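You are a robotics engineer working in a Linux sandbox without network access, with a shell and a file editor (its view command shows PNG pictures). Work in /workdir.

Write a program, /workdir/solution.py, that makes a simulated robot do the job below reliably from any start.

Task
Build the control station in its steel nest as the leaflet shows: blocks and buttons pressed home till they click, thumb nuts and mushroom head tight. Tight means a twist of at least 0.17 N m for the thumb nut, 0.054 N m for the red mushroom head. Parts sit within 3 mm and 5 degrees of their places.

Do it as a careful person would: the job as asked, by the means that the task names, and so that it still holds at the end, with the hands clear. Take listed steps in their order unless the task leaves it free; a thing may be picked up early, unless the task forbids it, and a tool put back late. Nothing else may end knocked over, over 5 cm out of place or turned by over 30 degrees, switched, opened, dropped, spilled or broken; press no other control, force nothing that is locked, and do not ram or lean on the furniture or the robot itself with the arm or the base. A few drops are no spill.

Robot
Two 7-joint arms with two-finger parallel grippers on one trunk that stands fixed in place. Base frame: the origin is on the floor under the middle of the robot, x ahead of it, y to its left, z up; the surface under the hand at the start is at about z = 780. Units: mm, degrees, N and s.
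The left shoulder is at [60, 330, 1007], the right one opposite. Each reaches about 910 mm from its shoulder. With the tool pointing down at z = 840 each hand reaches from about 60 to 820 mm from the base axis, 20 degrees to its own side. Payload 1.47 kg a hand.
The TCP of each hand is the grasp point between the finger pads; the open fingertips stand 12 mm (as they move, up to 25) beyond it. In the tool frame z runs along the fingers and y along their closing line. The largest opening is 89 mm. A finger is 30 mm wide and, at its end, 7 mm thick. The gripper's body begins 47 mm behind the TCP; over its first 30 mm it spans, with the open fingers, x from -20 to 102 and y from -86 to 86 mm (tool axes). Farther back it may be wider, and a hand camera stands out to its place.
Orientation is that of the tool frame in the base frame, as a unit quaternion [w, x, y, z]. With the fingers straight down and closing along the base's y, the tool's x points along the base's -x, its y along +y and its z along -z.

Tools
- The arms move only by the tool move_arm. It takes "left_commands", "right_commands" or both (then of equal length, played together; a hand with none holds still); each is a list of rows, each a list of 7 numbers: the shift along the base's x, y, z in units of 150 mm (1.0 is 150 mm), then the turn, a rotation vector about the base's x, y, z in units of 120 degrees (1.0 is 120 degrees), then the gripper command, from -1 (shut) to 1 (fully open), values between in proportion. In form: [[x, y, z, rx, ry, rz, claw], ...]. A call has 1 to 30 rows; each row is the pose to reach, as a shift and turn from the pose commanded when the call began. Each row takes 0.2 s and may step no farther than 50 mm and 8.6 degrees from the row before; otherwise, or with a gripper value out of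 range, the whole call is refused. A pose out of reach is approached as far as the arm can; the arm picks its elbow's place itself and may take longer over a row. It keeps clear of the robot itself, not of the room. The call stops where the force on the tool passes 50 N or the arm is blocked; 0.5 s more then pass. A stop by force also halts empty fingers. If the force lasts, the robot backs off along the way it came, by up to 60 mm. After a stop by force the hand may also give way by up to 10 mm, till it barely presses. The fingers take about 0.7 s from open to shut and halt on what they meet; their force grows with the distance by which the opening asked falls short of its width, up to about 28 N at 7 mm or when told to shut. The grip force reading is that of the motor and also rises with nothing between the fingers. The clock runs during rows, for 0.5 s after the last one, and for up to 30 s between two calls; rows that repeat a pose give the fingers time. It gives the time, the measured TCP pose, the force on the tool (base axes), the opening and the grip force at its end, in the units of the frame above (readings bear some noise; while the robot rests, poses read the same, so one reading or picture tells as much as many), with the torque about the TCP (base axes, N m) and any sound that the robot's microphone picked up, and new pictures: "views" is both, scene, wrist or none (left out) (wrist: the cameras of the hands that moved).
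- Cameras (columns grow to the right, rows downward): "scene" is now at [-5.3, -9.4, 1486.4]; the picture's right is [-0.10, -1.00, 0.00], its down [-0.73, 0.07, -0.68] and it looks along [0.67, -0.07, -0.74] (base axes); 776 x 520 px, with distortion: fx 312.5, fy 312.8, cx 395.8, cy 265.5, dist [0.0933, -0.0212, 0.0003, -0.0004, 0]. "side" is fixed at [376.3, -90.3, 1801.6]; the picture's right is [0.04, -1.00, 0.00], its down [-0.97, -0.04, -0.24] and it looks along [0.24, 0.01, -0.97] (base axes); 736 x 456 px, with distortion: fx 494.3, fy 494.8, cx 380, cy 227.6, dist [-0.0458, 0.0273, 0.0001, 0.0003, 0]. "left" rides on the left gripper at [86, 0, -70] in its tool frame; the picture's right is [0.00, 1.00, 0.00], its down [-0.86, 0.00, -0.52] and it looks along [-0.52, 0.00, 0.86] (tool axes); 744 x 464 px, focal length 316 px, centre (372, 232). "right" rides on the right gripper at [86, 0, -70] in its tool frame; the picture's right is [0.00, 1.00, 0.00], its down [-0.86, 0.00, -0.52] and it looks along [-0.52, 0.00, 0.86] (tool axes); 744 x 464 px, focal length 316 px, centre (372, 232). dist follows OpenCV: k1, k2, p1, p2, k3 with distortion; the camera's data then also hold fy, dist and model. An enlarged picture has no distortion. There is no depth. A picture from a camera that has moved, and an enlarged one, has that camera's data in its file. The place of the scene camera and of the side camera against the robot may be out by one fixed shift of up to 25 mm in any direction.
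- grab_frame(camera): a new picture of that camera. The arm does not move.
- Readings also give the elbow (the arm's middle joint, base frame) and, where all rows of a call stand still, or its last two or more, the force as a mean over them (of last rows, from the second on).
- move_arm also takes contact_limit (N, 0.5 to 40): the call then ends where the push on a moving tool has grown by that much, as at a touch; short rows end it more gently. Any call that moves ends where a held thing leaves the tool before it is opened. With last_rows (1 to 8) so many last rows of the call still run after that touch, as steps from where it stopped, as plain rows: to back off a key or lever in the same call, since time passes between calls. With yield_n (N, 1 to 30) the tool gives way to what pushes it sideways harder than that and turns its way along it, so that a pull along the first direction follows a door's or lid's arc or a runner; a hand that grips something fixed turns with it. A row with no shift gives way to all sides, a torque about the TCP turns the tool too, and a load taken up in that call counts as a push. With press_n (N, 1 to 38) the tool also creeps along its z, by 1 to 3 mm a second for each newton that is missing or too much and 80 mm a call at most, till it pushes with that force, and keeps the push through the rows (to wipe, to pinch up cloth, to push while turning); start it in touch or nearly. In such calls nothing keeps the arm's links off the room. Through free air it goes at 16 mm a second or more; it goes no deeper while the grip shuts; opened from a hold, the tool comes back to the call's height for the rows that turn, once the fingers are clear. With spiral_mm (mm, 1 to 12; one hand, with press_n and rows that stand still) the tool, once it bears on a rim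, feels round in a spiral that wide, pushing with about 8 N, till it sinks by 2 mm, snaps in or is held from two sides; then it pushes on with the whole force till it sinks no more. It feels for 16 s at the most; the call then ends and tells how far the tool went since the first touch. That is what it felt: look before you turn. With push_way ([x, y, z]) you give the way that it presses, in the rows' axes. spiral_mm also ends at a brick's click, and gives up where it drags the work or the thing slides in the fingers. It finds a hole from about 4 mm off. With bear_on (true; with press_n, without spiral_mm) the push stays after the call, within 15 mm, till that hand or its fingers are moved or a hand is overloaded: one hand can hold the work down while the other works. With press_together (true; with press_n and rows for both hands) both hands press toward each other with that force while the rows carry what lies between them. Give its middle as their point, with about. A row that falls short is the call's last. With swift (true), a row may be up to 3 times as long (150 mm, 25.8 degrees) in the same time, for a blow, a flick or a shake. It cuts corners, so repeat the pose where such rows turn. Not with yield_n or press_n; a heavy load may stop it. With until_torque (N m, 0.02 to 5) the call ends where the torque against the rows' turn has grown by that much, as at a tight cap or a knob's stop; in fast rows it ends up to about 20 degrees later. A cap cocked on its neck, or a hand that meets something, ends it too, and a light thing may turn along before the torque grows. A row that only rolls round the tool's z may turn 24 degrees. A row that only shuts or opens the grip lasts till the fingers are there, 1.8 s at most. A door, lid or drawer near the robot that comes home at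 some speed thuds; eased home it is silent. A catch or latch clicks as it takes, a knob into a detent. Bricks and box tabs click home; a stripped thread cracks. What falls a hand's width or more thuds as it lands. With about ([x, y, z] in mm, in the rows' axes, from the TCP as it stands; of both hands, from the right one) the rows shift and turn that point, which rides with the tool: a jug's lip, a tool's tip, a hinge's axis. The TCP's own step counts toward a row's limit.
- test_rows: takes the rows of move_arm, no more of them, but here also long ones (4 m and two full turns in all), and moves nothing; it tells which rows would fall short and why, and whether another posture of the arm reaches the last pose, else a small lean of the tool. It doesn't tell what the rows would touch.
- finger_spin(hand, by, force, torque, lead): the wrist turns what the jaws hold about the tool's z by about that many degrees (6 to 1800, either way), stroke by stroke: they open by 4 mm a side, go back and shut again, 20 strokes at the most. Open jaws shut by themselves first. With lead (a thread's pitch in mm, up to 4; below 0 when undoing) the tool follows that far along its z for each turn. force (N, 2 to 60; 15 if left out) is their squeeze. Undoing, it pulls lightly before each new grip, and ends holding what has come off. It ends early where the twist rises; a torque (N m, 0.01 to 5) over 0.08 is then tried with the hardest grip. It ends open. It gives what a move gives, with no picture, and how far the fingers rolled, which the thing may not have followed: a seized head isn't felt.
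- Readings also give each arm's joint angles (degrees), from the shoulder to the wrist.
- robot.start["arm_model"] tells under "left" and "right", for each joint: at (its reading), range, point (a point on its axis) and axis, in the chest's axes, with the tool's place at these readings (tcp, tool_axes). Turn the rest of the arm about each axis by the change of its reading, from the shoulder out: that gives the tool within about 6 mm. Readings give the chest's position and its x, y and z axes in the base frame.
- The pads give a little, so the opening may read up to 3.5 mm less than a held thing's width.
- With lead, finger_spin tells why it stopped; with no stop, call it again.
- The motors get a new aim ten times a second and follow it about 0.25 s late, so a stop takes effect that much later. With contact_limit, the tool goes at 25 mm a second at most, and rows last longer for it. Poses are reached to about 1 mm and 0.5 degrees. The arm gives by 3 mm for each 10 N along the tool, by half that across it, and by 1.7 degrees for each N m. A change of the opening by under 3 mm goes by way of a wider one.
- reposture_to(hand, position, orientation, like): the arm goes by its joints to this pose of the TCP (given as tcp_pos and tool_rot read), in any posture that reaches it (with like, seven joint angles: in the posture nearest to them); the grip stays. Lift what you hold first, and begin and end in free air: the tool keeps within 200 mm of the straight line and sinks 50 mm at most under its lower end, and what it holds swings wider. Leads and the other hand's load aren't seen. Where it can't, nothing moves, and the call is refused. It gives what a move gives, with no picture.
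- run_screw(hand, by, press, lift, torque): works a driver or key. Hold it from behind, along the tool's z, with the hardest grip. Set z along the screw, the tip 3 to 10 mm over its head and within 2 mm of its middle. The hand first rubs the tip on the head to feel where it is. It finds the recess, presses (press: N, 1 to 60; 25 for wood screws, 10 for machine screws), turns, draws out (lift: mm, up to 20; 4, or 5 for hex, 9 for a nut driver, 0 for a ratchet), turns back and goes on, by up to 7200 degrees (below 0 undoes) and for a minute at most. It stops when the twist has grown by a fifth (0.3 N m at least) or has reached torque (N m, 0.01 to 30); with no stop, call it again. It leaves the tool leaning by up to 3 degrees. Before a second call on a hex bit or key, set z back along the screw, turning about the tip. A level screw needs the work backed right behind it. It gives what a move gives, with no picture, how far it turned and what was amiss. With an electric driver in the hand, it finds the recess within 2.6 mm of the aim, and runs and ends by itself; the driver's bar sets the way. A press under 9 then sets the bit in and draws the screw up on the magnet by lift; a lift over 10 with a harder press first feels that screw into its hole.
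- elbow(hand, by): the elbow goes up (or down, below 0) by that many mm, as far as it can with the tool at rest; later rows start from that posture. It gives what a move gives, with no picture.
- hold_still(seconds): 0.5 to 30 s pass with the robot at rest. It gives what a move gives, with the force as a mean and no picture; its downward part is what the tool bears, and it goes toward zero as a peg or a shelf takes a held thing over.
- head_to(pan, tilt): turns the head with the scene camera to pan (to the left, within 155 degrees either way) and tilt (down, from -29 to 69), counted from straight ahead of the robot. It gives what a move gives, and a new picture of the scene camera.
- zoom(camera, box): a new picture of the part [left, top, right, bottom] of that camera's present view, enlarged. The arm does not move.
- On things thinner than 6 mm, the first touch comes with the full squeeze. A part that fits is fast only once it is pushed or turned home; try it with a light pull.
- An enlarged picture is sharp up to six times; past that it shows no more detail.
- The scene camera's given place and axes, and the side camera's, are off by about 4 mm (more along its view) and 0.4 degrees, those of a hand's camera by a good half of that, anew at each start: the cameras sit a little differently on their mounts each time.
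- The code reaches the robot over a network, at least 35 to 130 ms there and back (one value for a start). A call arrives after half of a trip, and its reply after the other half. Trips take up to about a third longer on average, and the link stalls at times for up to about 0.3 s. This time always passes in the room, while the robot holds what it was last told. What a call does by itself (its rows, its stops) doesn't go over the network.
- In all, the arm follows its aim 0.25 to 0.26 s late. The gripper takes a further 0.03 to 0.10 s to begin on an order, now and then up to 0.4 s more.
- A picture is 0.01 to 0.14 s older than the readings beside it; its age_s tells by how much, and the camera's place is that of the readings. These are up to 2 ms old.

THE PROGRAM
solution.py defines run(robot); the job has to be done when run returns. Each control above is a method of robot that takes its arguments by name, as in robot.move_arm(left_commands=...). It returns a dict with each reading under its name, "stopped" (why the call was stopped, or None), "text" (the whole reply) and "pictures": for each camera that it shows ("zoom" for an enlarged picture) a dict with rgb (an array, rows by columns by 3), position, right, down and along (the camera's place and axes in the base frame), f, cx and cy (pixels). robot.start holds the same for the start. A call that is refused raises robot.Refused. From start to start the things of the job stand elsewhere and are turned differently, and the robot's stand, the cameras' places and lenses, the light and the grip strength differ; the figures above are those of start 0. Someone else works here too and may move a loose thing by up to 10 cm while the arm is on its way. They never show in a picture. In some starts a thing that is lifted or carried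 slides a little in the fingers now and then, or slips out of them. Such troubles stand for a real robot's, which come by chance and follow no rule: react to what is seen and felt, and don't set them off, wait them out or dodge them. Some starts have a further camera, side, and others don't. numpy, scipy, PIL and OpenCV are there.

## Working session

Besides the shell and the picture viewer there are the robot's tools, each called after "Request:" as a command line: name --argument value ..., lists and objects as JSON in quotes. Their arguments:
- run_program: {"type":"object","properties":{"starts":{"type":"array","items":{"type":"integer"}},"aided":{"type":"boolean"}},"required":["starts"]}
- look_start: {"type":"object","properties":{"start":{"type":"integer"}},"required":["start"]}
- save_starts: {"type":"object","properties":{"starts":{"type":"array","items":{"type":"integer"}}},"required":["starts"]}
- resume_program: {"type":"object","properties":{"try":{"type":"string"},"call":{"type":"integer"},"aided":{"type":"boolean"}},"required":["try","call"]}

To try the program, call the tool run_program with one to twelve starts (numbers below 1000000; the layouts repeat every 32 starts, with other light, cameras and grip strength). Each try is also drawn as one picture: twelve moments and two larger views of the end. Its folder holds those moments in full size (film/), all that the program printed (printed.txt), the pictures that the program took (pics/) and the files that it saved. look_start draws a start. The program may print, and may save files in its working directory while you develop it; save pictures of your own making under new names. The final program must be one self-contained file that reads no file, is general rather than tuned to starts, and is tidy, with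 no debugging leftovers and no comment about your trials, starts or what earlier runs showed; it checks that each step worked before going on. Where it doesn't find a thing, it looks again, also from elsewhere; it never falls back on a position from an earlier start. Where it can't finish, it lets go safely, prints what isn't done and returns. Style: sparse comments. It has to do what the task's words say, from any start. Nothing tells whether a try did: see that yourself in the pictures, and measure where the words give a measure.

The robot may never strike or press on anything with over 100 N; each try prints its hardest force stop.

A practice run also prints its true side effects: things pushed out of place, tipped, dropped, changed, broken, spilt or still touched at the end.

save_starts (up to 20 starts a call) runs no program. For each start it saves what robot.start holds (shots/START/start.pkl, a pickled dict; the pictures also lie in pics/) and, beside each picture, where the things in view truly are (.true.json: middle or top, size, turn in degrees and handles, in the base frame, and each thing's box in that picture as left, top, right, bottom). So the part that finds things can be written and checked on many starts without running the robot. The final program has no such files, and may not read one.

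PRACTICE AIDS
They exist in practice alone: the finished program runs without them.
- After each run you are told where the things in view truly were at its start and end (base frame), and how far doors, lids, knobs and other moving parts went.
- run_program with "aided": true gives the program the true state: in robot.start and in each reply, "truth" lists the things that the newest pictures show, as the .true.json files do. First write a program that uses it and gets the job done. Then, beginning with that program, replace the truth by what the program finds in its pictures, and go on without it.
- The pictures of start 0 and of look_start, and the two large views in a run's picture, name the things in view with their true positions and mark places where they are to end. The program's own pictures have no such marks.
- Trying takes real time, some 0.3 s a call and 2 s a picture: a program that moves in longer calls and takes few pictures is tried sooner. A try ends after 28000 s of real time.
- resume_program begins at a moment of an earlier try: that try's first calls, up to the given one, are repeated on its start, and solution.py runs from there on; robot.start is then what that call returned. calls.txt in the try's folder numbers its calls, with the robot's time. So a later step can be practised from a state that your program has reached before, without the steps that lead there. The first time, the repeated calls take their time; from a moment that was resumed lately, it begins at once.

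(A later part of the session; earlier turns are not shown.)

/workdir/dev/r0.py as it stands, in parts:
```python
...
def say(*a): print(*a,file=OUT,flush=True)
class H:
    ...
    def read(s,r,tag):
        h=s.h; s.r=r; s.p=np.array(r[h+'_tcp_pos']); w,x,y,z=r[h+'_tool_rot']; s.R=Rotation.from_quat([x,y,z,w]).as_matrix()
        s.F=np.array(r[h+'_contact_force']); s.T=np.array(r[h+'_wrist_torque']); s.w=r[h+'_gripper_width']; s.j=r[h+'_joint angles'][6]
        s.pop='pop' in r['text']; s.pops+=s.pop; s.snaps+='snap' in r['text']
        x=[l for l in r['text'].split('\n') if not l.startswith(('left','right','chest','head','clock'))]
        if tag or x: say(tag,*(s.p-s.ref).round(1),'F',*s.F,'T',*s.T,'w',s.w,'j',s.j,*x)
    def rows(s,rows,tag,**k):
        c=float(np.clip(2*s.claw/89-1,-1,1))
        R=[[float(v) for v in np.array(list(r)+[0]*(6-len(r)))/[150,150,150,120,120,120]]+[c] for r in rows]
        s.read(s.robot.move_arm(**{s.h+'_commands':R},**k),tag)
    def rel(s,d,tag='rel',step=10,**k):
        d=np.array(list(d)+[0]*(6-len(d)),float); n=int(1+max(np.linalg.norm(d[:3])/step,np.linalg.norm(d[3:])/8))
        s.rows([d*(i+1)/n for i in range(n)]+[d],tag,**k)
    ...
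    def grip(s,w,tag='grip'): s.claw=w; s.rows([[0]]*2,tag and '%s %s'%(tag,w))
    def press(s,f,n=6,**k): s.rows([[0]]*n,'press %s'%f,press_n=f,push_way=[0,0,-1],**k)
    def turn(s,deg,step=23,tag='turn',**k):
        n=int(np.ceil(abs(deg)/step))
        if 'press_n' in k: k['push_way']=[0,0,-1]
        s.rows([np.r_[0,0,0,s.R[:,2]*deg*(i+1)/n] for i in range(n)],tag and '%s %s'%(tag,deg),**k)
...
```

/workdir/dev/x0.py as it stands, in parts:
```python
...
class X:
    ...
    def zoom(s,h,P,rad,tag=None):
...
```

```bash
cd /workdir; for r in 029 030 031 032; do echo == $r; cut -c1-200 runs/${r}_start4/log.txt | head -60; done
```

```text
== 029
start 0.5 0.3 12.2 F 0.4 -0.3 -0.2 T -0.04 0.04 0.06 w 39.6 j 3.4
grip 43.5 0.1 0.2 8.4 F 0.4 -0.2 0.5 T -0.03 -0.02 -0.03 w 43.8 j 3.5
press 2.5 0.7 0.1 23.5 F -1.1 -0.5 2.9 T -0.03 0.04 0.0 w 0.0 j -135.3
turn 280 0.2 0.6 22.8 F -0.6 -0.3 2.0 T -0.02 0.02 0.0 w 0.0 j 142.1
   TRUE over [443  27] z820 y-81 t0 | ator [450 -15] z832 y-50 t0 | head [450 -15] z867 y-120 t0 |
to 0.5 0.2 7.3 F -0.4 1.0 -0.5 T 0.02 0.03 -0.02 w 50.3 j -135.3
grip 39.2 0.8 0.3 6.0 F -0.5 0.7 -0.8 T 0.04 -0.02 0.01 w 39.8 j -135.2
gf 0.1
turn 140 0.5 0.6 6.4 F -0.1 1.8 0.2 T 0.02 -0.02 0.03 w 39.8 j 2.9
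turn 140 0.2 0.6 6.9 F -0.6 -1.1 -0.9 T -0.01 0.02 0.0 w 40.2 j 141.0
   TRUE over [443  27] z820 y-81 t0 | ator [450 -15] z832 y-50 t0 | head [450 -15] z866 y-15 t0 |
to 0.7 -0.4 6.0 F -0.3 0.5 0.4 T 0.01 -0.01 0.02 w 49.8 j -130.7
grip 39.2 0.3 -0.2 5.9 F 2.1 0.0 0.9 T 0.01 0.01 -0.02 w 39.8 j -130.6
gf 1.5
turn 140 0.0 -0.2 4.6 F 1.1 0.0 0.6 T 0.02 -0.02 0.01 w 39.8 j 6.7
turn 140 -0.4 0.1 5.0 F 0.2 -0.3 -2.2 T -0.02 -0.01 0.04 w 39.8 j 145.0
   TRUE over [443  27] z820 y-81 t0 | ator [449 -15] z832 y-50 t0 | head [449 -15] z865 y68 t0 |
to -1.0 0.3 5.3 F 0.5 -0.2 0.3 T -0.04 0.01 0.01 w 50.3 j -130.7
grip 39.2 -1.0 0.3 5.3 F -0.6 0.7 0.6 T 0.01 0.01 0.0 w 40.1 j -130.7
gf 0.4
turn 140 -0.5 0.2 5.6 F 0.3 -0.9 0.6 T -0.03 0.01 0.0 w 39.5 j 7.0
turn 140 -0.5 0.4 5.6 F 1.3 1.6 -0.3 T 0.01 -0.01 0.0 w 39.9 j 145.0
   TRUE over [443  26] z820 y-81 t0 | ator [449 -16] z832 y-50 t0 | head [449 -16] z864 y163 t0 |
to -0.1 0.4 3.6 F -0.2 0.9 -0.7 T -0.02 -0.01 0.02 w 50.0 j -131.0
grip 39.2 -0.1 0.4 3.6 F -0.4 0.0 0.4 T -0.01 0.02 0.01 w 39.5 j -131.0
gf 2.0
turn 140 -0.4 0.4 3.1 F -0.2 0.4 -1.6 T -0.01 0.03 -0.05 w 39.5 j 7.3
turn 140 -0.5 0.4 2.6 F 0.5 -0.3 -1.9 T -0.02 0.01 0.02 w 39.5 j 145.3
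   TRUE over [444  26] z820 y-81 t0 | ator [450 -16] z832 y-50 t0 | head [450 -16] z863 y-116 t0 |
to 0.8 -0.2 3.2 F -1.0 0.1 -0.1 T -0.01 -0.02 0.01 w 50.4 j -130.4
grip 39.2 0.8 -0.2 3.2 F 0.1 0.1 -0.3 T 0.03 0.03 -0.02 w 39.6 j -130.4
gf 0.6
turn 140 1.3 0.4 3.7 F -0.8 0.8 -1.1 T 0.0 0.06 -0.03 w 39.6 j 7.2
turn 140 0.5 -0.5 3.6 F -0.5 0.4 0.2 T -0.03 0.01 0.01 w 39.8 j 145.6
   TRUE over [443  27] z820 y-81 t0 | ator [450 -14] z832 y-50 t0 | head [450 -14] z862 y-18 t0 |
to 0.4 0.5 2.1 F -0.6 -0.6 -0.4 T 0.02 -0.02 0.0 w 50.2 j -129.9
grip 39.2 0.3 0.5 2.0 F 0.4 0.1 0.1 T 0.0 0.03 -0.01 w 39.3 j -129.9
gf 1.8
turn 140 0.5 0.3 1.7 F -1.6 -0.6 0.5 T -0.02 0.05 -0.05 w 39.3 j 7.4
turn 140 0.4 1.0 1.3 F -0.8 -0.3 -1.3 T 0.03 0.01 0.02 w 39.3 j 144.7
   TRUE over [443  27] z820 y-81 t0 | ator [450 -14] z832 y-50 t0 | head [450 -14] z861 y67 t0 |
to -0.4 0.0 1.4 F 0.1 -0.4 0.0 T 0.01 0.0 0.05 w 50.3 j -131.0
grip 39.2 0.6 0.1 1.6 F 0.7 1.1 -0.9 T 0.0 0.02 0.0 w 39.6 j -131.0
gf 0.8
turn 140 0.5 0.0 0.9 F 0.0 -0.1 -0.1 T 0.0 0.01 -0.01 w 39.6 j 6.2
turn 140 0.5 -0.2 1.0 F 0.0 -0.5 0.1 T -0.01 -0.04 -0.05 w 40.2 j 143.8
   TRUE over [443  27] z820 y-81 t0 | ator [450 -15] z832 y-50 t0 | head [450 -15] z860 y161 t0 |
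to 0.2 0.6 0.3 F 0.0 -0.3 0.5 T 0.03 -0.02 -0.02 w 49.6 j -130.0
grip 39.2 0.2 0.5 0.3 F -0.6 0.3 0.4 T 0.01 0.01 0.04 w 39.5 j -130.0
gf 2.9
turn 140 0.2 0.3 0.4 F 0.4 -0.4 1.0 T 0.0 0.03 -0.02 w 39.5 j -81.1 stopped in row 4 (right hand): the torque grew by the amount asked; the commanded pose is now the measured one
   TRUE over [443  27] z820 y-81 t0 | ator [450 -15] z832 y-50 t0 | head [450 -15] z860 y127 t0 |
grip 39.2 -1.0 0.0 -0.5 F 0.6 1.2 0.2 T -0.01 0.01 -0.01 w 40.1 j -133.9
turn 10 -0.9 0.0 -0.5 F 0.2 -0.4 0.5 T -0.01 0.02 0.02 w 39.8 j -124.4
turn 10 -0.1 0.4 -0.2 F 0.2 -0.4 0.1 T -0.04 -0.02 0.01 w 39.8 j -114.0
turn 10 -0.4 0.1 0.1 F -1.4 0.1 -0.7 T -0.03 0.03 0.01 w 40.2 j -104.3
turn 10 -0.6 0.2 0.2 F 0.0 0.2 0.0 T 0.02 0.06 0.0 w 39.7 j -94.7
   TRUE over [443  27] z820 y-82 t0 | ator [449 -15] z832 y-51 t0 | head [449 -15] z860 y125 t0 |
grip 38.7 0.5 0.1 0.0 F -0.3 -1.3 0.3 T 0.01 0.03 -0.04 w 39.8 j -94.7
turn 10 0.5 -0.3 0.0 F 1.0 -1.1 -0.3 T -0.02 0.03 0.04 w 39.8 j -85.3
== 030
start 0.5 0.3 12.2 F 0.4 -0.3 -0.2 T -0.04 0.04 0.06 w 39.6 j 3.4
grip 39.0 0.3 0.2 13.8 F -0.1 -0.7 -0.4 T 0.02 0.02 0.04 w 38.8 j 3.4
   TRUE over [444  26] z820 y-81 t0 | ator [450 -15] z832 y-50 t0 | head [445  20] z832 y179 t25 |
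t -135 0.6 0.0 13.4 F 1.1 -0.3 0.0 T 0.0 -0.01 -0.03 w 38.8 j -129.8
   TRUE over [444  26] z820 y-81 t0 | ator [450 -15] z832 y-50 t0 | head [445  20] z832 y179 t25 |
press 1.5 0.6 0.0 10.1 F -0.4 -0.3 0.7 T 0.0 0.0 -0.02 w 38.8 j -129.3
   TRUE over [444  26] z820 y-81 t0 | ator [450 -15] z832 y-50 t0 | head [445  20] z832 y179 t25 |
press 1.5 0.4 -0.2 6.0 F 0.4 -0.8 -0.1 T 0.04 -0.02 0.0 w 38.8 j -129.2
turn 270 0.7 0.0 -2.3 F -0.6 0.3 -1.1 T 0.02 0.02 0.0 w 38.8 j 137.0
   TRUE over [444  26] z820 y-81 t0 | ator [450 -15] z832 y-50 t0 | head [445  21] z833 y177 t20 |
turn 280 0.8 0.2 6.9 F -0.5 -0.7 -0.5 T 0.03 0.0 0.01 w 39.1 j 145.2
   TRUE over [444  26] z820 y-81 t0 | ator [450 -15] z832 y-50 t0 | head [444  22] z833 y-179 t19 |
turn 280 -0.1 -0.1 5.4 F 0.1 -0.1 0.2 T -0.01 -0.04 -0.01 w 38.6 j 144.6
   TRUE over [444  26] z820 y-81 t0 | ator [450 -15] z832 y-50 t0 | head [444  22] z833 y-179 t19 |
turn 280 -0.4 -0.3 4.5 F -0.6 0.7 0.1 T 0.03 0.03 0.02 w 38.8 j 144.7
   TRUE over [444  26] z820 y-81 t0 | ator [450 -15] z832 y-50 t0 | head [444  22] z833 y-179 t19 |
turn 280 -0.2 0.1 3.4 F -0.5 -0.8 -0.1 T 0.01 0.01 -0.01 w 38.7 j 145.7
   TRUE over [444  26] z820 y-81 t0 | ator [450 -15] z832 y-50 t0 | head [444  22] z833 y-179 t19 |
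turn 280 0.6 0.5 2.5 F -0.3 -0.8 0.8 T 0.01 0.02 0.04 w 38.6 j 145.2
   TRUE over [444  26] z820 y-81 t0 | ator [450 -15] z832 y-50 t0 | head [444  22] z833 y-179 t19 |
turn 280 -0.1 0.7 2.1 F 0.0 0.3 0.5 T -0.01 0.02 0.02 w 38.9 j 145.6
   TRUE over [444  26] z820 y-81 t0 | ator [450 -15] z832 y-50 t0 | head [444  22] z833 y-179 t19 |
turn 280 -0.3 0.4 0.1 F 0.7 -1.3 0.4 T 0.01 0.02 0.02 w 38.6 j 144.5
   TRUE over [444  26] z820 y-81 t0 | ator [450 -15] z832 y-50 t0 | head [444  22] z833 y-179 t19 |
turn 280 1.3 0.1 0.1 F 1.2 0.1 0.3 T -0.04 -0.04 -0.02 w 38.7 j 145.7
   TRUE over [444  26] z820 y-81 t0 | ator [450 -15] z832 y-50 t0 | head [444  22] z833 y-179 t19 |
turn 280 0.3 0.5 1.1 F -0.5 -0.7 0.1 T -0.07 -0.01 0.0 w 38.7 j 145.4
   TRUE over [444  26] z820 y-81 t0 | ator [450 -15] z832 y-50 t0 | head [444  22] z833 y-179 t19 |
turn 280 -0.2 0.8 1.2 F 0.5 1.4 0.3 T 0.02 0.0 0.0 w 38.7 j 145.5
   TRUE over [444  26] z820 y-81 t0 | ator [450 -15] z832 y-50 t0 | head [444  22] z833 y-179 t19 |
grip 37 -0.6 0.2 0.0 F -0.2 -0.2 0.6 T -0.01 0.01 0.04 w 36.9 j -129.9
turn 30 -0.2 0.9 -0.5 F -0.3 0.0 0.4 T 0.0 0.03 0.01 w 36.9 j -100.5
step 2 lim 0.08
   TRUE over [444  26] z820 y-81 t0 | ator [450 -15] z832 y-50 t0 | head [444  22] z833 y-179 t19 |
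   TRUE over [444  26] z820 y-81 t0 | ator [450 -15] z832 y-50 t0 | head [444  22] z833 y-179 t19 |
grip 37 0.4 -0.5 -0.5 F -0.7 -0.1 0.7 T -0.01 0.02 0.03 w 36.6 j -134.1
turn 30 0.5 -0.5 -0.4 F 0.8 -0.2 -0.5 T -0.03 -0.03 0.02 w 36.6 j -104.9
step 2 lim 0.11
   TRUE over [444  26] z820 y-81 t0 | ator [450 -15] z832 y-50 t0 | head [444  22] z833 y-179 t19 |
   TRUE over [444  26] z820 y-81 t0 | ator [450 -15] z832 y-50 t0 | head [444  22] z833 y-179 t19 |
grip 37 1.2 0.0 1.1 F 1.2 0.8 0.4 T 0.01 0.01 0.0 w 36.8 j -134.1
turn 90 0.7 -0.5 0.6 F -0.7 0.3 -0.3 T 0.01 -0.02 -0.02 w 36.8 j -46.2
step 6 lim 0.11
   TRUE over [444  26] z820 y-81 t0 | ator [450 -15] z832 y-50 t0 | head [444  22] z833 y-179 t19 |
   TRUE over [444  26] z820 y-81 t0 | ator [450 -15] z832 y-50 t0 | head [444  22] z833 y-179 t19 |
grip 37 0.4 -0.9 -0.3 F 0.1 0.1 0.0 T 0.05 0.01 0.02 w 36.6 j -133.6
turn 90 0.2 -0.3 -0.1 F -0.4 -0.1 0.5 T -0.02 0.01 0.02 w 36.6 j -45.3
step 6 lim 0.15
   TRUE over [444  26] z820 y-81 t0 | ator [450 -15] z832 y-50 t0 | head [444  27] z834 y-179 t0 |
   TRUE over [444  26] z820 y-81 t0 | ator [450 -15] z832 y-50 t0 | head [444  27] z834 y-179 t0 |
grip 35 0.5 -0.4 -1.0 F 0.9 0.2 0.3 T -0.04 -0.03 0.0 w 34.9 j -132.8
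turn 90 0.5 -0.2 0.2 F 0.7 0.7 0.7 T -0.03 0.03 -0.02 w 34.9 j -44.7
step 6 lim 0.2
   TRUE over [444  26] z820 y-81 t0 | ator [450 -15] z832 y-50 t0 | head [444  27] z834 y-179 t0 |
   TRUE over [444  26] z820 y-81 t0 | ator [450 -15] z832 y-50 t0 | head [444  27] z834 y-179 t0 |
grip 35 -0.1 0.3 0.4 F -0.1 0.1 -0.9 T -0.01 0.01 0.02 w 34.8 j -132.9
turn 90 -1.0 0.1 0.0 F 0.2 0.0 -0.9 T -0.04 -0.05 0.03 w 34.8 j -45.3
step 15 lim 0.25
   TRUE over [444  26] z820 y-81 t0 | ator [450 -15] z832 y-50 t0 | head [444  27] z834 y-179 t0 |
   TRUE over [444  26] z820 y-81 t0 | ator [450 -15] z832 y-50 t0 | head [444  27] z834 y-179 t0 |
== 031
start 0.5 0.3 12.2 F 0.4 -0.3 -0.2 T -0.04 0.04 0.06 w 39.6 j 3.4
grip 43.5 0.1 0.2 8.4 F 0.4 -0.2 0.5 T -0.03 -0.02 -0.03 w 43.8 j 3.5
--- 39.1 1.5 (0, 0)
grip 39.1 -0.1 0.3 7.7 F -0.3 -0.9 -0.2 T 0.0 0.01 0.03 w 39.6 j -35.8
undo 0.1 0.1 8.6 F 0.5 0.8 -0.3 T 0.02 -0.01 -0.03 w 39.6 j -124.1
up 0.6 0.4 14.0 F -0.5 -0.1 -0.1 T -0.01 0.0 0.01 w 39.6 j -124.6
   TRUE over [443  26] z820 y-81 t0 | ator [450 -15] z832 y-47 t0 | head [450 -15] z872 y126 t1 |
over -0.2 0.9 11.1 F -0.1 0.3 -2.1 T 0.0 0.02 -0.04 w 39.6 j -35.8
press 1.5 0.1 0.6 9.0 F 0.1 1.0 1.0 T -0.03 -0.01 0.02 w 39.6 j -35.7
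press 1.5 0.1 0.7 8.6 F 0.0 -0.4 1.4 T 0.01 -0.01 0.01 w 39.6 j -35.7
   TRUE over [443  27] z820 y-81 t0 | ator [450 -14] z832 y-47 t0 | head [450 -14] z868 y35 t0 |
turn 45 -0.3 0.7 8.0 F 0.4 0.0 0.7 T -0.02 0.03 0.0 w 39.6 j 8.9
   TRUE over [443  27] z820 y-81 t0 | ator [450 -15] z832 y-47 t0 | head [450 -15] z868 y-10 t0 |
--- 39.1 1.5 (1, 0)
grip 39.1 0.5 -0.3 7.7 F -0.5 -1.6 -0.1 T 0.0 -0.01 -0.03 w 40.1 j -35.9
undo 0.8 0.2 8.1 F 1.0 0.2 0.2 T 0.08 0.05 -0.03 w 40.1 j -124.2
up 0.4 -0.3 14.0 F 0.1 0.2 1.2 T -0.03 -0.01 -0.01 w 40.1 j -124.3
   TRUE over [443  27] z820 y-81 t0 | ator [450 -15] z832 y-47 t0 | head [450 -15] z874 y80 t0 |
over 1.3 0.3 11.7 F 0.0 0.8 0.8 T 0.0 -0.01 -0.01 w 40.1 j -35.8
press 1.5 1.4 0.7 9.3 F 0.0 0.9 0.8 T 0.02 0.01 0.03 w 40.1 j -35.7
press 1.5 0.9 0.5 8.1 F -2.1 0.8 0.9 T 0.02 0.03 0.05 w 40.1 j -35.8
   TRUE over [444  27] z820 y-81 t1 | ator [450 -14] z832 y-47 t1 | head [451 -14] z868 y-14 t1 |
turn 45 1.0 0.1 7.2 F -0.3 0.7 0.4 T 0.01 0.05 -0.03 w 40.1 j 8.9
   TRUE over [443  27] z820 y-81 t0 | ator [450 -14] z832 y-47 t0 | head [450 -14] z868 y-59 t0 |
--- 39.1 1.5 (0, 1)
grip 39.1 -0.3 -0.2 7.3 F -0.7 0.0 0.9 T -0.02 0.03 0.0 w 39.8 j -35.3
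undo -0.1 -0.6 7.8 F 0.8 0.3 0.4 T 0.0 0.03 0.0 w 39.8 j -123.5
up -0.2 -0.4 13.4 F -1.0 0.3 1.9 T -0.01 -0.02 0.02 w 39.8 j -123.5
   TRUE over [443  26] z820 y-82 t0 | ator [449 -16] z832 y-48 t0 | head [449 -16] z873 y31 t2 |
over 0.2 0.6 11.5 F -0.3 -0.7 -0.5 T -0.01 -0.02 -0.01 w 39.8 j -35.1
press 1.5 0.9 0.9 8.4 F -0.2 0.5 0.8 T 0.0 0.0 0.03 w 39.3 j -35.0
press 1.5 0.5 0.6 6.9 F -0.5 -1.1 -1.1 T -0.01 0.01 -0.01 w 39.4 j -34.9
   TRUE over [443  27] z820 y-81 t1 | ator [450 -14] z832 y-47 t1 | head [450 -14] z868 y-62 t1 |
turn 45 -0.3 1.5 5.8 F -0.5 0.1 1.0 T 0.07 0.04 0.01 w 39.4 j 10.2
   TRUE over [443  27] z820 y-81 t0 | ator [449 -15] z832 y-47 t0 | head [449 -15] z868 y-103 t0 |
--- 38.7 2 (0, 0)
grip 38.7 -1.1 -0.4 7.5 F -0.8 -0.2 1.0 T 0.04 0.01 0.04 w 39.9 j -34.9
undo 0.0 0.0 8.1 F -0.2 1.1 0.1 T 0.01 -0.02 -0.03 w 39.7 j -123.2
up -0.2 -0.5 13.8 F 0.1 0.9 -0.5 T 0.0 0.01 0.01 w 39.7 j -123.3
   TRUE over [442  27] z820 y-81 t0 | ator [449 -15] z832 y-48 t0 | head [448 -16] z873 y-14 t1 |
over 0.5 -0.1 10.4 F 0.6 -0.3 -1.2 T 0.05 -0.03 0.01 w 39.7 j -35.1
press 2 -0.7 0.0 7.6 F -0.5 -1.2 0.1 T 0.0 0.04 0.0 w 39.7 j -34.9
press 2 -1.1 0.2 7.1 F -0.3 -0.3 2.0 T 0.02 0.03 0.01 w 39.7 j -34.9
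   TRUE over [443  27] z820 y-81 t0 | ator [449 -15] z832 y-48 t0 | head [449 -15] z868 y-104 t0 |
turn 45 -0.7 0.9 6.1 F -0.8 0.0 -0.1 T 0.02 0.01 -0.01 w 39.7 j 9.7
   TRUE over [442  27] z820 y-81 t0 | ator [449 -15] z832 y-48 t0 | head [449 -15] z868 y-149 t0 |
--- 38.7 2 (-1.5, 0)
grip 38.7 -0.3 -0.7 7.3 F -0.4 0.7 0.6 T 0.01 0.01 0.02 w 39.6 j -34.9
undo 0.2 -0.1 8.3 F 0.6 0.1 0.1 T -0.03 0.0 0.01 w 39.6 j -123.1
up 0.1 0.0 14.4 F 0.3 0.3 -0.3 T 0.03 0.02 0.02 w 39.6 j -123.3
   TRUE over [443  26] z820 y-81 t0 | ator [449 -16] z832 y-48 t0 | head [449 -15] z874 y-59 t2 |
over -1.3 -0.2 11.6 F 0.2 0.3 -0.4 T 0.0 0.0 -0.01 w 39.6 j -35.1
press 2 -1.3 0.3 6.8 F 0.4 0.0 1.1 T -0.05 -0.02 -0.01 w 39.6 j -34.9
press 2 -1.4 0.3 6.6 F 0.2 0.6 3.8 T 0.02 0.0 0.02 w 39.6 j -34.8
   TRUE over [442  26] z820 y-81 t0 | ator [449 -15] z832 y-48 t0 | head [449 -15] z868 y-142 t0 |
turn 45 -1.5 0.2 6.1 F 0.3 -0.6 1.2 T 0.04 0.0 0.01 w 39.6 j 10.0
   TRUE over [442  26] z820 y-81 t0 | ator [448 -15] z832 y-48 t0 | head [448 -15] z868 y173 t0 |
--- 38.7 2 (0, -1.5)
grip 38.7 -0.8 -0.1 7.1 F -0.5 -0.1 -0.5 T 0.01 -0.02 0.0 w 39.6 j -34.9
undo -0.2 0.7 8.2 F -0.7 0.0 0.4 T -0.01 0.0 -0.02 w 39.6 j -122.9
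== 032
start 0.5 0.3 12.2 F 0.4 -0.3 -0.2 T -0.04 0.04 0.06 w 39.6 j 3.4
grip 43.5 0.1 0.2 8.4 F 0.4 -0.2 0.5 T -0.03 -0.02 -0.03 w 43.8 j 3.5
press 1.5 0.2 0.9 7.5 F -0.6 0.2 1.8 T -0.03 -0.03 -0.01 w 39.6 j -129.2
turn 280 -0.4 0.9 6.4 F -0.4 -1.2 -1.5 T -0.06 -0.03 0.0 w 39.6 j 146.5
   head z 867.0 act z 832.0 act yaw -50.0 rel 251.0
turn 280 -0.3 0.7 6.0 F 0.4 -1.1 0.5 T 0.02 0.0 0.01 w 39.6 j 145.0
   head z 866.0 act z 832.0 act yaw -50.0 rel 334.0
turn 280 0.1 0.3 5.0 F 0.4 0.7 -0.4 T 0.0 0.05 -0.01 w 40.1 j 145.6
   head z 865.0 act z 832.0 act yaw -50.0 rel 66.0
turn 280 -0.5 0.5 3.7 F -0.1 -0.3 -1.9 T -0.01 0.06 0.01 w 39.7 j 145.6
   head z 864.0 act z 832.0 act yaw -50.0 rel 146.0
turn 280 0.3 0.4 3.8 F -0.2 -0.5 -0.2 T -0.02 0.01 0.01 w 39.7 j 145.6
   head z 863.0 act z 832.0 act yaw -50.0 rel 227.0
turn 280 -0.6 0.1 2.0 F -0.5 -0.4 -1.4 T 0.05 0.04 0.03 w 39.5 j 145.5
   head z 862.0 act z 832.0 act yaw -50.0 rel 318.0
turn 280 -0.4 0.3 0.9 F -1.5 0.8 -2.2 T 0.02 0.03 -0.04 w 40.1 j 145.4
   head z 861.0 act z 832.0 act yaw -50.0 rel 40.0
turn 280 0.3 0.0 0.4 F 0.1 1.5 0.2 T -0.01 0.0 -0.03 w 39.8 j 96.9 stopped in row 13 (right hand): the torque grew by the amount asked; the commanded pose is now the measured one
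   head z 860.0 act z 832.0 act yaw -50.0 rel 178.0
sq 39 step 23 lim 0.08
turn 90 0.8 0.6 -0.3 F -1.3 -0.2 -0.5 T -0.03 0.01 0.03 w 39.8 j -42.7
   head z 860.0 act z 832.0 act yaw -51.0 rel 170.0
   head z 860.0 act z 832.0 act yaw -51.0 rel 170.0
sq 37 step 2 lim 0.08
turn 30 -0.2 0.2 -0.2 F 0.4 0.8 0.1 T 0.0 -0.03 -0.03 w 39.6 j -132.5 stopped in row 2 (right hand): the torque grew by the amount asked; the commanded pose is now the measured one
   head z 860.0 act z 832.0 act yaw -52.0 rel 170.0
   head z 860.0 act z 832.0 act yaw -53.0 rel 171.0
sq 37 step 2 lim 0.11
turn 30 0.0 0.3 0.0 F 0.0 -1.3 -0.4 T -0.03 0.03 -0.06 w 39.4 j -133.0 stopped in row 3 (right hand): the torque grew by the amount asked; the commanded pose is now the measured one
   head z 860.0 act z 832.0 act yaw -54.0 rel 170.0
   head z 860.0 act z 832.0 act yaw -54.0 rel 170.0
sq 37 step 6 lim 0.11
turn 90 0.3 0.5 0.3 F 1.2 0.2 -0.6 T 0.04 -0.06 -0.01 w 39.3 j -131.9 stopped in row 2 (right hand): the torque grew by the amount asked; the commanded pose is now the measured one
   head z 860.0 act z 832.0 act yaw -56.0 rel 172.0
   head z 860.0 act z 832.0 act yaw -56.0 rel 172.0
sq 37 step 6 lim 0.15
turn 90 0.6 0.5 0.2 F 0.8 1.3 -0.4 T 0.05 0.0 -0.03 w 39.6 j -129.5 stopped in row 3 (right hand): the torque grew by the amount asked; the commanded pose is now the measured one
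   head z 860.0 act z 832.0 act yaw -58.0 rel 171.0
   head z 860.0 act z 832.0 act yaw -58.0 rel 171.0
sq 35 step 6 lim 0.2
turn 90 -0.1 0.0 0.3 F 1.2 1.1 -1.0 T 0.05 -0.04 -0.05 w 39.8 j -130.6 stopped in row 3 (right hand): the torque grew by the amount asked; the commanded pose is now the measured one
   head z 860.0 act z 832.0 act yaw -61.0 rel 174.0
   head z 860.0 act z 832.0 act yaw -61.0 rel 174.0
sq 35 step 15 lim 0.25
turn 90 0.0 0.1 0.4 F 0.7 -1.0 -0.8 T 0.04 -0.03 -0.01 w 39.9 j -121.0 stopped in row 3 (right hand): the torque grew by the amount asked; the commanded pose is now the measured one
   head z 860.0 act z 832.0 act yaw -63.0 rel 179.0
   head z 860.0 act z 832.0 act yaw -63.0 rel 179.0
sq 0 step 23 lim 0.4
turn 90 -0.3 0.3 0.2 F -1.9 0.4 -0.8 T -0.01 0.1 -0.01 w 40.0 j -46.3 heard: pop
   head z 860.0 act z 832.0 act yaw -129.0 rel 170.0
   head z 862.0 act z 833.0 act yaw -128.0 rel 170.0
--- unscrew
press 10 0.6 0.6 -1.1 F -1.6 -2.1 9.4 T -0.04 0.01 0.02 w 39.4 j 134.8
turn -280 0.6 1.6 -2.6 F -3.6 -0.8 10.2 T 0.08 0.05 -0.04 w 39.2 j -139.6
press 1 0.0 0.4 -1.7 F 0.3 2.8 0.5 T 0.14 0.01 0.02 w 39.2 j -140.0
   head z 860.0 act z 832.0 act yaw 152.0 rel 172.0
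press 10 0.5 1.3 -1.2 F -1.3 -1.8 9.5 T -0.05 0.0 0.03 w 39.9 j 134.7
turn -280 1.4 1.3 -2.3 F 0.1 -1.3 9.0 T 0.04 0.0 -0.05 w 39.8 j -139.9
press 1 -0.1 0.5 -1.9 F -0.1 -0.2 -0.5 T 0.02 -0.02 0.0 w 39.8 j -140.2
   head z 860.0 act z 832.0 act yaw 73.0 rel 171.0
```

```bash
cd /workdir; cat >> dev/r0.py <<'EOF'
STATES={8:('left',(597.0,132.0)),10:('left',(541.5,180.4)),11:('right',(451.8,164.4)),12:('right',(500.8,67.6))}
def begin(robot):
    for k,(h,xy) in STATES.items():
        if np.linalg.norm(np.array(robot.start[h+'_tcp_pos'][:2])-xy)<8: break
    s=H(robot,h,(*xy,890.7)); s.claw=52; say('state',k); return s
def wind(s,j=-135):
    while abs(j-s.j)>4: s.turn(float(np.clip(j-s.j,-280,280)),tag='')
def at(s,z,xy=(0,0),n=2):
    for _ in range(n): s.rel(s.ref+np.r_[xy,z]-s.p,tag='')
def mean(s,t=1.0):
    s.read(s.robot.hold_still(seconds=t),''); return s.F
def truth(s):
    r=s.robot.zoom(camera=s.h,box=[100,0,644,339]); T={t['name']:t for t in r['truth']}
    return ' '.join('%s %s z%d y%d t%s|'%(n[-4:],np.round(T[n]['centre'][:2]).astype(int),T[n]['foot_top_z'][0],T[n]['yaw'],T[n].get('tilt')) for n in ('red mushroom head','stop actuator','station cover') if n in T)
EOF
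cat > /tmp/x.py <<'EOF'
def run(robot):
    s=begin(robot); wind(s)
    for k in range(9):
        at(s,max(0,7-0.95*k)); s.grip(39,'')
        say('stroke',k,(s.p-s.ref).round(1),'F',mean(s))
        for i in range(12):
            s.turn(22.5,tag=''); F=mean(s)
            say('   ',i,(s.p-s.ref).round(1),'F',F.round(1),'Ftool',(s.R.T@F).round(1)[:2],'T',s.T)
            if s.pops: break
        say(truth(s))
        if s.pops: break
        s.grip(52,''); wind(s)
EOF
cat dev/r0.py /tmp/x.py > solution.py
```

```text
(no output)
```

Request:
resume_program --try "033_start11" --call 550 --aided true

```text
start 11: the program ran to its end; ended at 890 s after 13 calls; force stops 0; side effects: cs head is still touched; picture: runs/034_start11/film.png
truly, at the start (base frame, mm): steel nest middle [434.0, 127.0, 789.0], turned 66.0 degrees; station box middle [490.0, 415.0, 817.0], turned -90.0 degrees; cable gland middle [653.0, 407.0, 794.0], turned 2.0 degrees; cable gland middle [743.0, 40.0, 790.0], turned 38.0 degrees; station cover middle [580.0, 415.0, 795.0], turned -90.0 degrees; green contact block middle [509.0, -109.0, 801.0], turned 161.0 degrees; blue lamp block middle [640.0, -90.0, 801.0], turned -68.0 degrees; red contact block middle [659.0, 96.0, 797.0], turned -144.0 degrees; thumb nut middle [601.0, 221.0, 788.0], turned 60.0 degrees; thumb nut middle [648.0, 152.0, 788.0], turned 124.0 degrees; green run button middle [558.0, -240.0, 797.0], turned 0.0 degrees; blue pilot lens middle [662.0, 36.0, 794.0], turned 76.0 degrees; stop actuator middle [585.0, 59.0, 799.0], turned 76.0 degrees; red mushroom head middle [465.0, -185.0, 795.0], turned 117.0 degrees; button tray middle [558.0, -155.0, 787.0], turned -90.0 degrees;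 orange wooden block middle [478.0, -375.0, 802.0], turned -8.0 degrees
truly, at the end (base frame, mm): steel nest middle [434.0, 127.0, 789.0], turned 66.0 degrees; station box middle [434.0, 126.0, 823.0], turned 66.0 degrees; cable gland middle [476.0, 222.0, 810.0], turned 66.0 degrees; cable gland middle [392.0, 31.0, 810.0], turned -114.0 degrees; station cover middle [435.0, 127.0, 831.0], turned 66.0 degrees; green contact block middle [417.0, 88.0, 812.0], turned -113.0 degrees; blue lamp block middle [434.0, 126.0, 812.0], turned -113.0 degrees; red contact block middle [451.0, 165.0, 812.0], turned -114.0 degrees; thumb nut middle [466.0, 199.0, 850.0], turned 28.0 degrees; thumb nut middle [402.0, 53.0, 850.0], turned 82.0 degrees; green run button middle [418.0, 88.0, 845.0], turned 37.0 degrees; blue pilot lens middle [435.0, 127.0, 847.0], turned 21.0 degrees; stop actuator middle [451.0, 165.0, 851.0], turned 95.0 degrees; red mushroom head middle [451.0, 165.0, 879.0], turned 102.0 degrees; housing tray middle [558.0, 415.0, 787.0], turned -90.0 degrees; target sheet middle [774.0, 166.0, 780.0]
```

```bash
cd /workdir; cat runs/$(ls runs | tail -1)/log.txt | cut -c1-160
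```

```text
start 1.9 1.6 59.3 F 0.3 0.1 1.1 T 0.01 -0.02 0.01 w 51.6 j 9.2 2.94 times; it has an f, cx and cy of its own
state 11
stroke 0 [0.  0.5 7.5] F [-0.8  2.1  0.4]
    0 [0.  0.7 7.2] F [0.2 0.7 0.5] Ftool [-0.2  0.7] T [ 0.03  0.06 -0.01]
    1 [0.  0.8 7.2] F [ 0.1  0.2 -0.1] Ftool [-0.   0.2] T [ 0.01  0.03 -0.03]
 -1.3 1.0 7.3 F 0.3 0.6 0.3 T 0.02 -0.03 -0.01 w 39.3 j -69.4 heard: pop
    2 [-1.3  1.   7.3] F [0.4 0.1 0. ] Ftool [-0.2  0.4] T [-0.01 -0.01  0.02]
head [451 165] z867 y102 t1| ator [451 165] z832 y95 t1| over [435 127] z820 y66 t0|
```

```bash
cd /workdir; cat >> dev/r0.py <<'EOF'
def rolltip(s,f=2.5,deg=280,n=1):
    at(s,32,n=1); s.grip(0,'')
    for _ in range(n):
        wind(s); at(s,26); s.press(f); s.turn(deg,press_n=f); s.rel([0,0,5],'')
    say(truth(s))
def probe(s,d,n,fmax=25):
    for i in range(n):
        s.rows([d,d],''); F=mean(s)
        say('   ',i,(s.p-s.ref).round(1),'F',F.round(1),'T',s.T,'w',s.w)
        if s.pops or np.linalg.norm(F)>fmax: break
    say(truth(s))
EOF
cat > /tmp/x.py <<'EOF'
def run(robot):
    s=begin(robot); rolltip(s,2,n=2)
    if s.pops: return
    s.grip(52,''); wind(s,0); at(s,6); 
    for w in (39,37,0):
        s.grip(w); say(mean(s))
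    say('pull'); probe(s,[0,0,0.5],10)
    if s.pops: return
    at(s,6)
    say('long'); probe(s,0.5*np.array([np.cos(np.radians(66)),np.sin(np.radians(66)),0]),16)
EOF
cat dev/r0.py /tmp/x.py > solution.py
```

```text
(no output)
```

Request:
resume_program --try "033_start11" --call 550 --aided true

```text
start 11: the program ran to its end; ended at 917 s after 31 calls; force stops 0; side effects: cs head is still touched; picture: runs/035_start11/film.png
truly, at the start (base frame, mm): steel nest middle [434.0, 127.0, 789.0], turned 66.0 degrees; station box middle [490.0, 415.0, 817.0], turned -90.0 degrees; cable gland middle [653.0, 407.0, 794.0], turned 2.0 degrees; cable gland middle [743.0, 40.0, 790.0], turned 38.0 degrees; station cover middle [580.0, 415.0, 795.0], turned -90.0 degrees; green contact block middle [509.0, -109.0, 801.0], turned 161.0 degrees; blue lamp block middle [640.0, -90.0, 801.0], turned -68.0 degrees; red contact block middle [659.0, 96.0, 797.0], turned -144.0 degrees; thumb nut middle [601.0, 221.0, 788.0], turned 60.0 degrees; thumb nut middle [648.0, 152.0, 788.0], turned 124.0 degrees; green run button middle [558.0, -240.0, 797.0], turned 0.0 degrees; blue pilot lens middle [662.0, 36.0, 794.0], turned 76.0 degrees; stop actuator middle [585.0, 59.0, 799.0], turned 76.0 degrees; red mushroom head middle [465.0, -185.0, 795.0], turned 117.0 degrees; button tray middle [558.0, -155.0, 787.0], turned -90.0 degrees; orange wooden block middle [478.0, -375.0, 802.0], turned -8.0 degrees
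truly, at the end (base frame, mm): steel nest middle [434.0, 127.0, 789.0], turned 66.0 degrees; station box middle [434.0, 126.0, 823.0], turned 66.0 degrees; cable gland middle [476.0, 222.0, 810.0], turned 66.0 degrees; cable gland middle [393.0, 31.0, 810.0], turned -114.0 degrees; station cover middle [435.0, 127.0, 831.0], turned 66.0 degrees; thumb nut middle [467.0, 200.0, 850.0], turned 28.0 degrees; thumb nut middle [402.0, 53.0, 850.0], turned 82.0 degrees; green run button middle [418.0, 89.0, 845.0], turned 37.0 degrees; blue pilot lens middle [435.0, 127.0, 847.0], turned 21.0 degrees; stop actuator middle [453.0, 166.0, 851.0], turned 97.0 degrees; red mushroom head middle [453.0, 166.0, 877.0], turned 106.0 degrees; housing tray middle [558.0, 415.0, 787.0], turned -90.0 degrees; target sheet middle [774.0, 166.0, 780.0]; button tray middle [558.0, -155.0, 787.0], turned -90.0 degrees; red wooden block middle [816.0, 329.0, 902.0], turned -6.0 degrees; red wooden block middle [816.0, 329.0, 867.0], turned -8.0 degrees
```

```bash
cd /workdir; cat runs/$(ls runs | tail -1)/log.txt | cut -c1-160
```

```text
start 1.8 1.5 59.3 F 0.6 0.5 -0.1 T -0.02 -0.05 -0.01 w 51.7 j 9.2 2.94 times; it has an f, cx and cy of its own
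state 11
press 2 -0.4 -0.2 23.5 F -0.6 -1.3 4.1 T -0.07 0.05 0.0 w 0.2 j -133.9
turn 280 0.2 0.0 22.7 F 1.0 0.3 2.1 T -0.01 -0.01 0.0 w 0.2 j 127.6
press 2 -0.6 0.3 22.7 F -0.5 -0.8 3.5 T -0.03 0.07 -0.01 w 0.2 j -133.5
turn 280 -0.5 0.1 22.1 F 0.1 -0.9 2.6 T -0.03 0.02 0.0 w 0.2 j 128.6
head [452 165] z866 y106 t0| ator [452 165] z832 y96 t0| over [435 127] z820 y66 t0|
grip 39 -0.3 0.1 6.8 F -1.4 0.2 0.2 T 0.02 0.04 0.03 w 39.5 j 1.0
[-1.3  0.8  0.3]
grip 37 -0.3 0.0 6.8 F -0.8 0.1 -0.5 T 0.0 0.05 0.01 w 39.5 j 1.0
[-0.5  1.  -0.3]
grip 0 -0.2 0.1 6.9 F -0.9 -0.9 0.3 T -0.01 0.05 0.01 w 39.5 j 1.0
[-0.9  0.   0.6]
pull
 0.6 0.5 6.8 F 0.2 -0.7 -0.2 T 0.01 0.06 -0.02 w 39.5 j 0.9 heard: pop
    0 [0.6 0.5 6.8] F [-0.4 -0.3  0. ] T [ 0.04  0.06 -0.01] w 39.5
head [453 166] z866 y106 t0| ator [453 166] z832 y97 t0| over [435 127] z820 y66 t0|
```

```bash
cd /workdir; for r in 019 020 021 022 023 024 025 026 027 028; do echo == $r; grep -n "pop\|snap\|press [0-9][0-9]\|---" runs/${r}_start4/log.txt | cut -c1-130 | head -14; done
```

```text
== 019
== 020
12:press 10 0.3 0.6 3.5 F -4.8 -3.7 11.7 T -0.07 0.06 0.02 w 0.0 j 3.7
13:press 14 0.4 0.6 3.5 F -6.1 -3.7 13.1 T -0.09 0.14 0.0 w 0.0 j 3.7
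== 021
19:down 0.2 0.4 8.0 F -0.2 -0.4 -0.1 T -0.01 -0.04 0.0 w 39.6 j 3.6 heard: pop
== 022
== 023
== 024
36:press 10 0.6 0.6 3.7 F -2.8 -3.7 12.4 T -0.09 0.11 0.01 w 0.0 j -134.8
== 025
27:press 6 0.7 1.1 21.6 F 0.4 -1.4 5.9 T -0.01 0.06 0.02 w 0.1 j -136.4 heard: pop
37:press 10 0.0 0.2 19.8 F -4.1 -2.9 10.6 T -0.14 0.25 -0.04 w 0.1 j -136.5
== 026
14:turn 280 0.1 0.8 20.3 F -0.8 -0.3 0.3 T -0.01 0.04 0.02 w 0.1 j 142.4 heard: pop
== 027
13:press 10 1.0 1.1 22.1 F -2.2 -0.7 9.4 T -0.01 0.2 0.01 w 0.1 j -135.3 heard: pop
== 028
15:turn 70 0.0 0.6 6.0 F 0.2 0.2 -0.1 T 0.0 -0.02 0.02 w 39.8 j -62.0 heard: pop
19:press 12 0.6 1.3 5.4 F -3.2 -2.1 12.1 T -0.12 0.1 -0.01 w 40.0 j -133.2
25:press 12 0.5 0.5 4.1 F -1.4 -2.3 12.3 T -0.11 0.03 -0.01 w 39.8 j -130.8
31:press 12 1.4 1.5 1.5 F -1.2 -1.8 11.3 T -0.07 0.11 0.02 w 39.6 j -130.1
37:press 12 1.5 1.4 -0.4 F -2.8 -1.2 11.6 T -0.04 0.07 -0.02 w 39.3 j -129.3
43:press 12 0.4 1.0 0.8 F -1.1 -1.7 11.1 T -0.03 0.04 -0.03 w 40.1 j -129.9
49:press 12 0.8 1.4 0.0 F -4.4 -3.5 12.2 T -0.14 0.06 -0.01 w 39.5 j -129.2
56:press 10 0.9 1.8 -3.4 F -3.4 -3.0 10.6 T -0.05 0.1 -0.02 w 39.5 j -131.0
57:press 15 1.4 1.8 -4.2 F -3.6 -4.9 15.2 T -0.13 0.05 0.0 w 39.5 j -130.8
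58:press 20 2.5 2.2 -9.5 F -5.3 -3.5 20.5 T -0.29 0.06 -0.04 w 39.1 j -130.0grep: runs/019_start4/log.txt: No such file or directory
```

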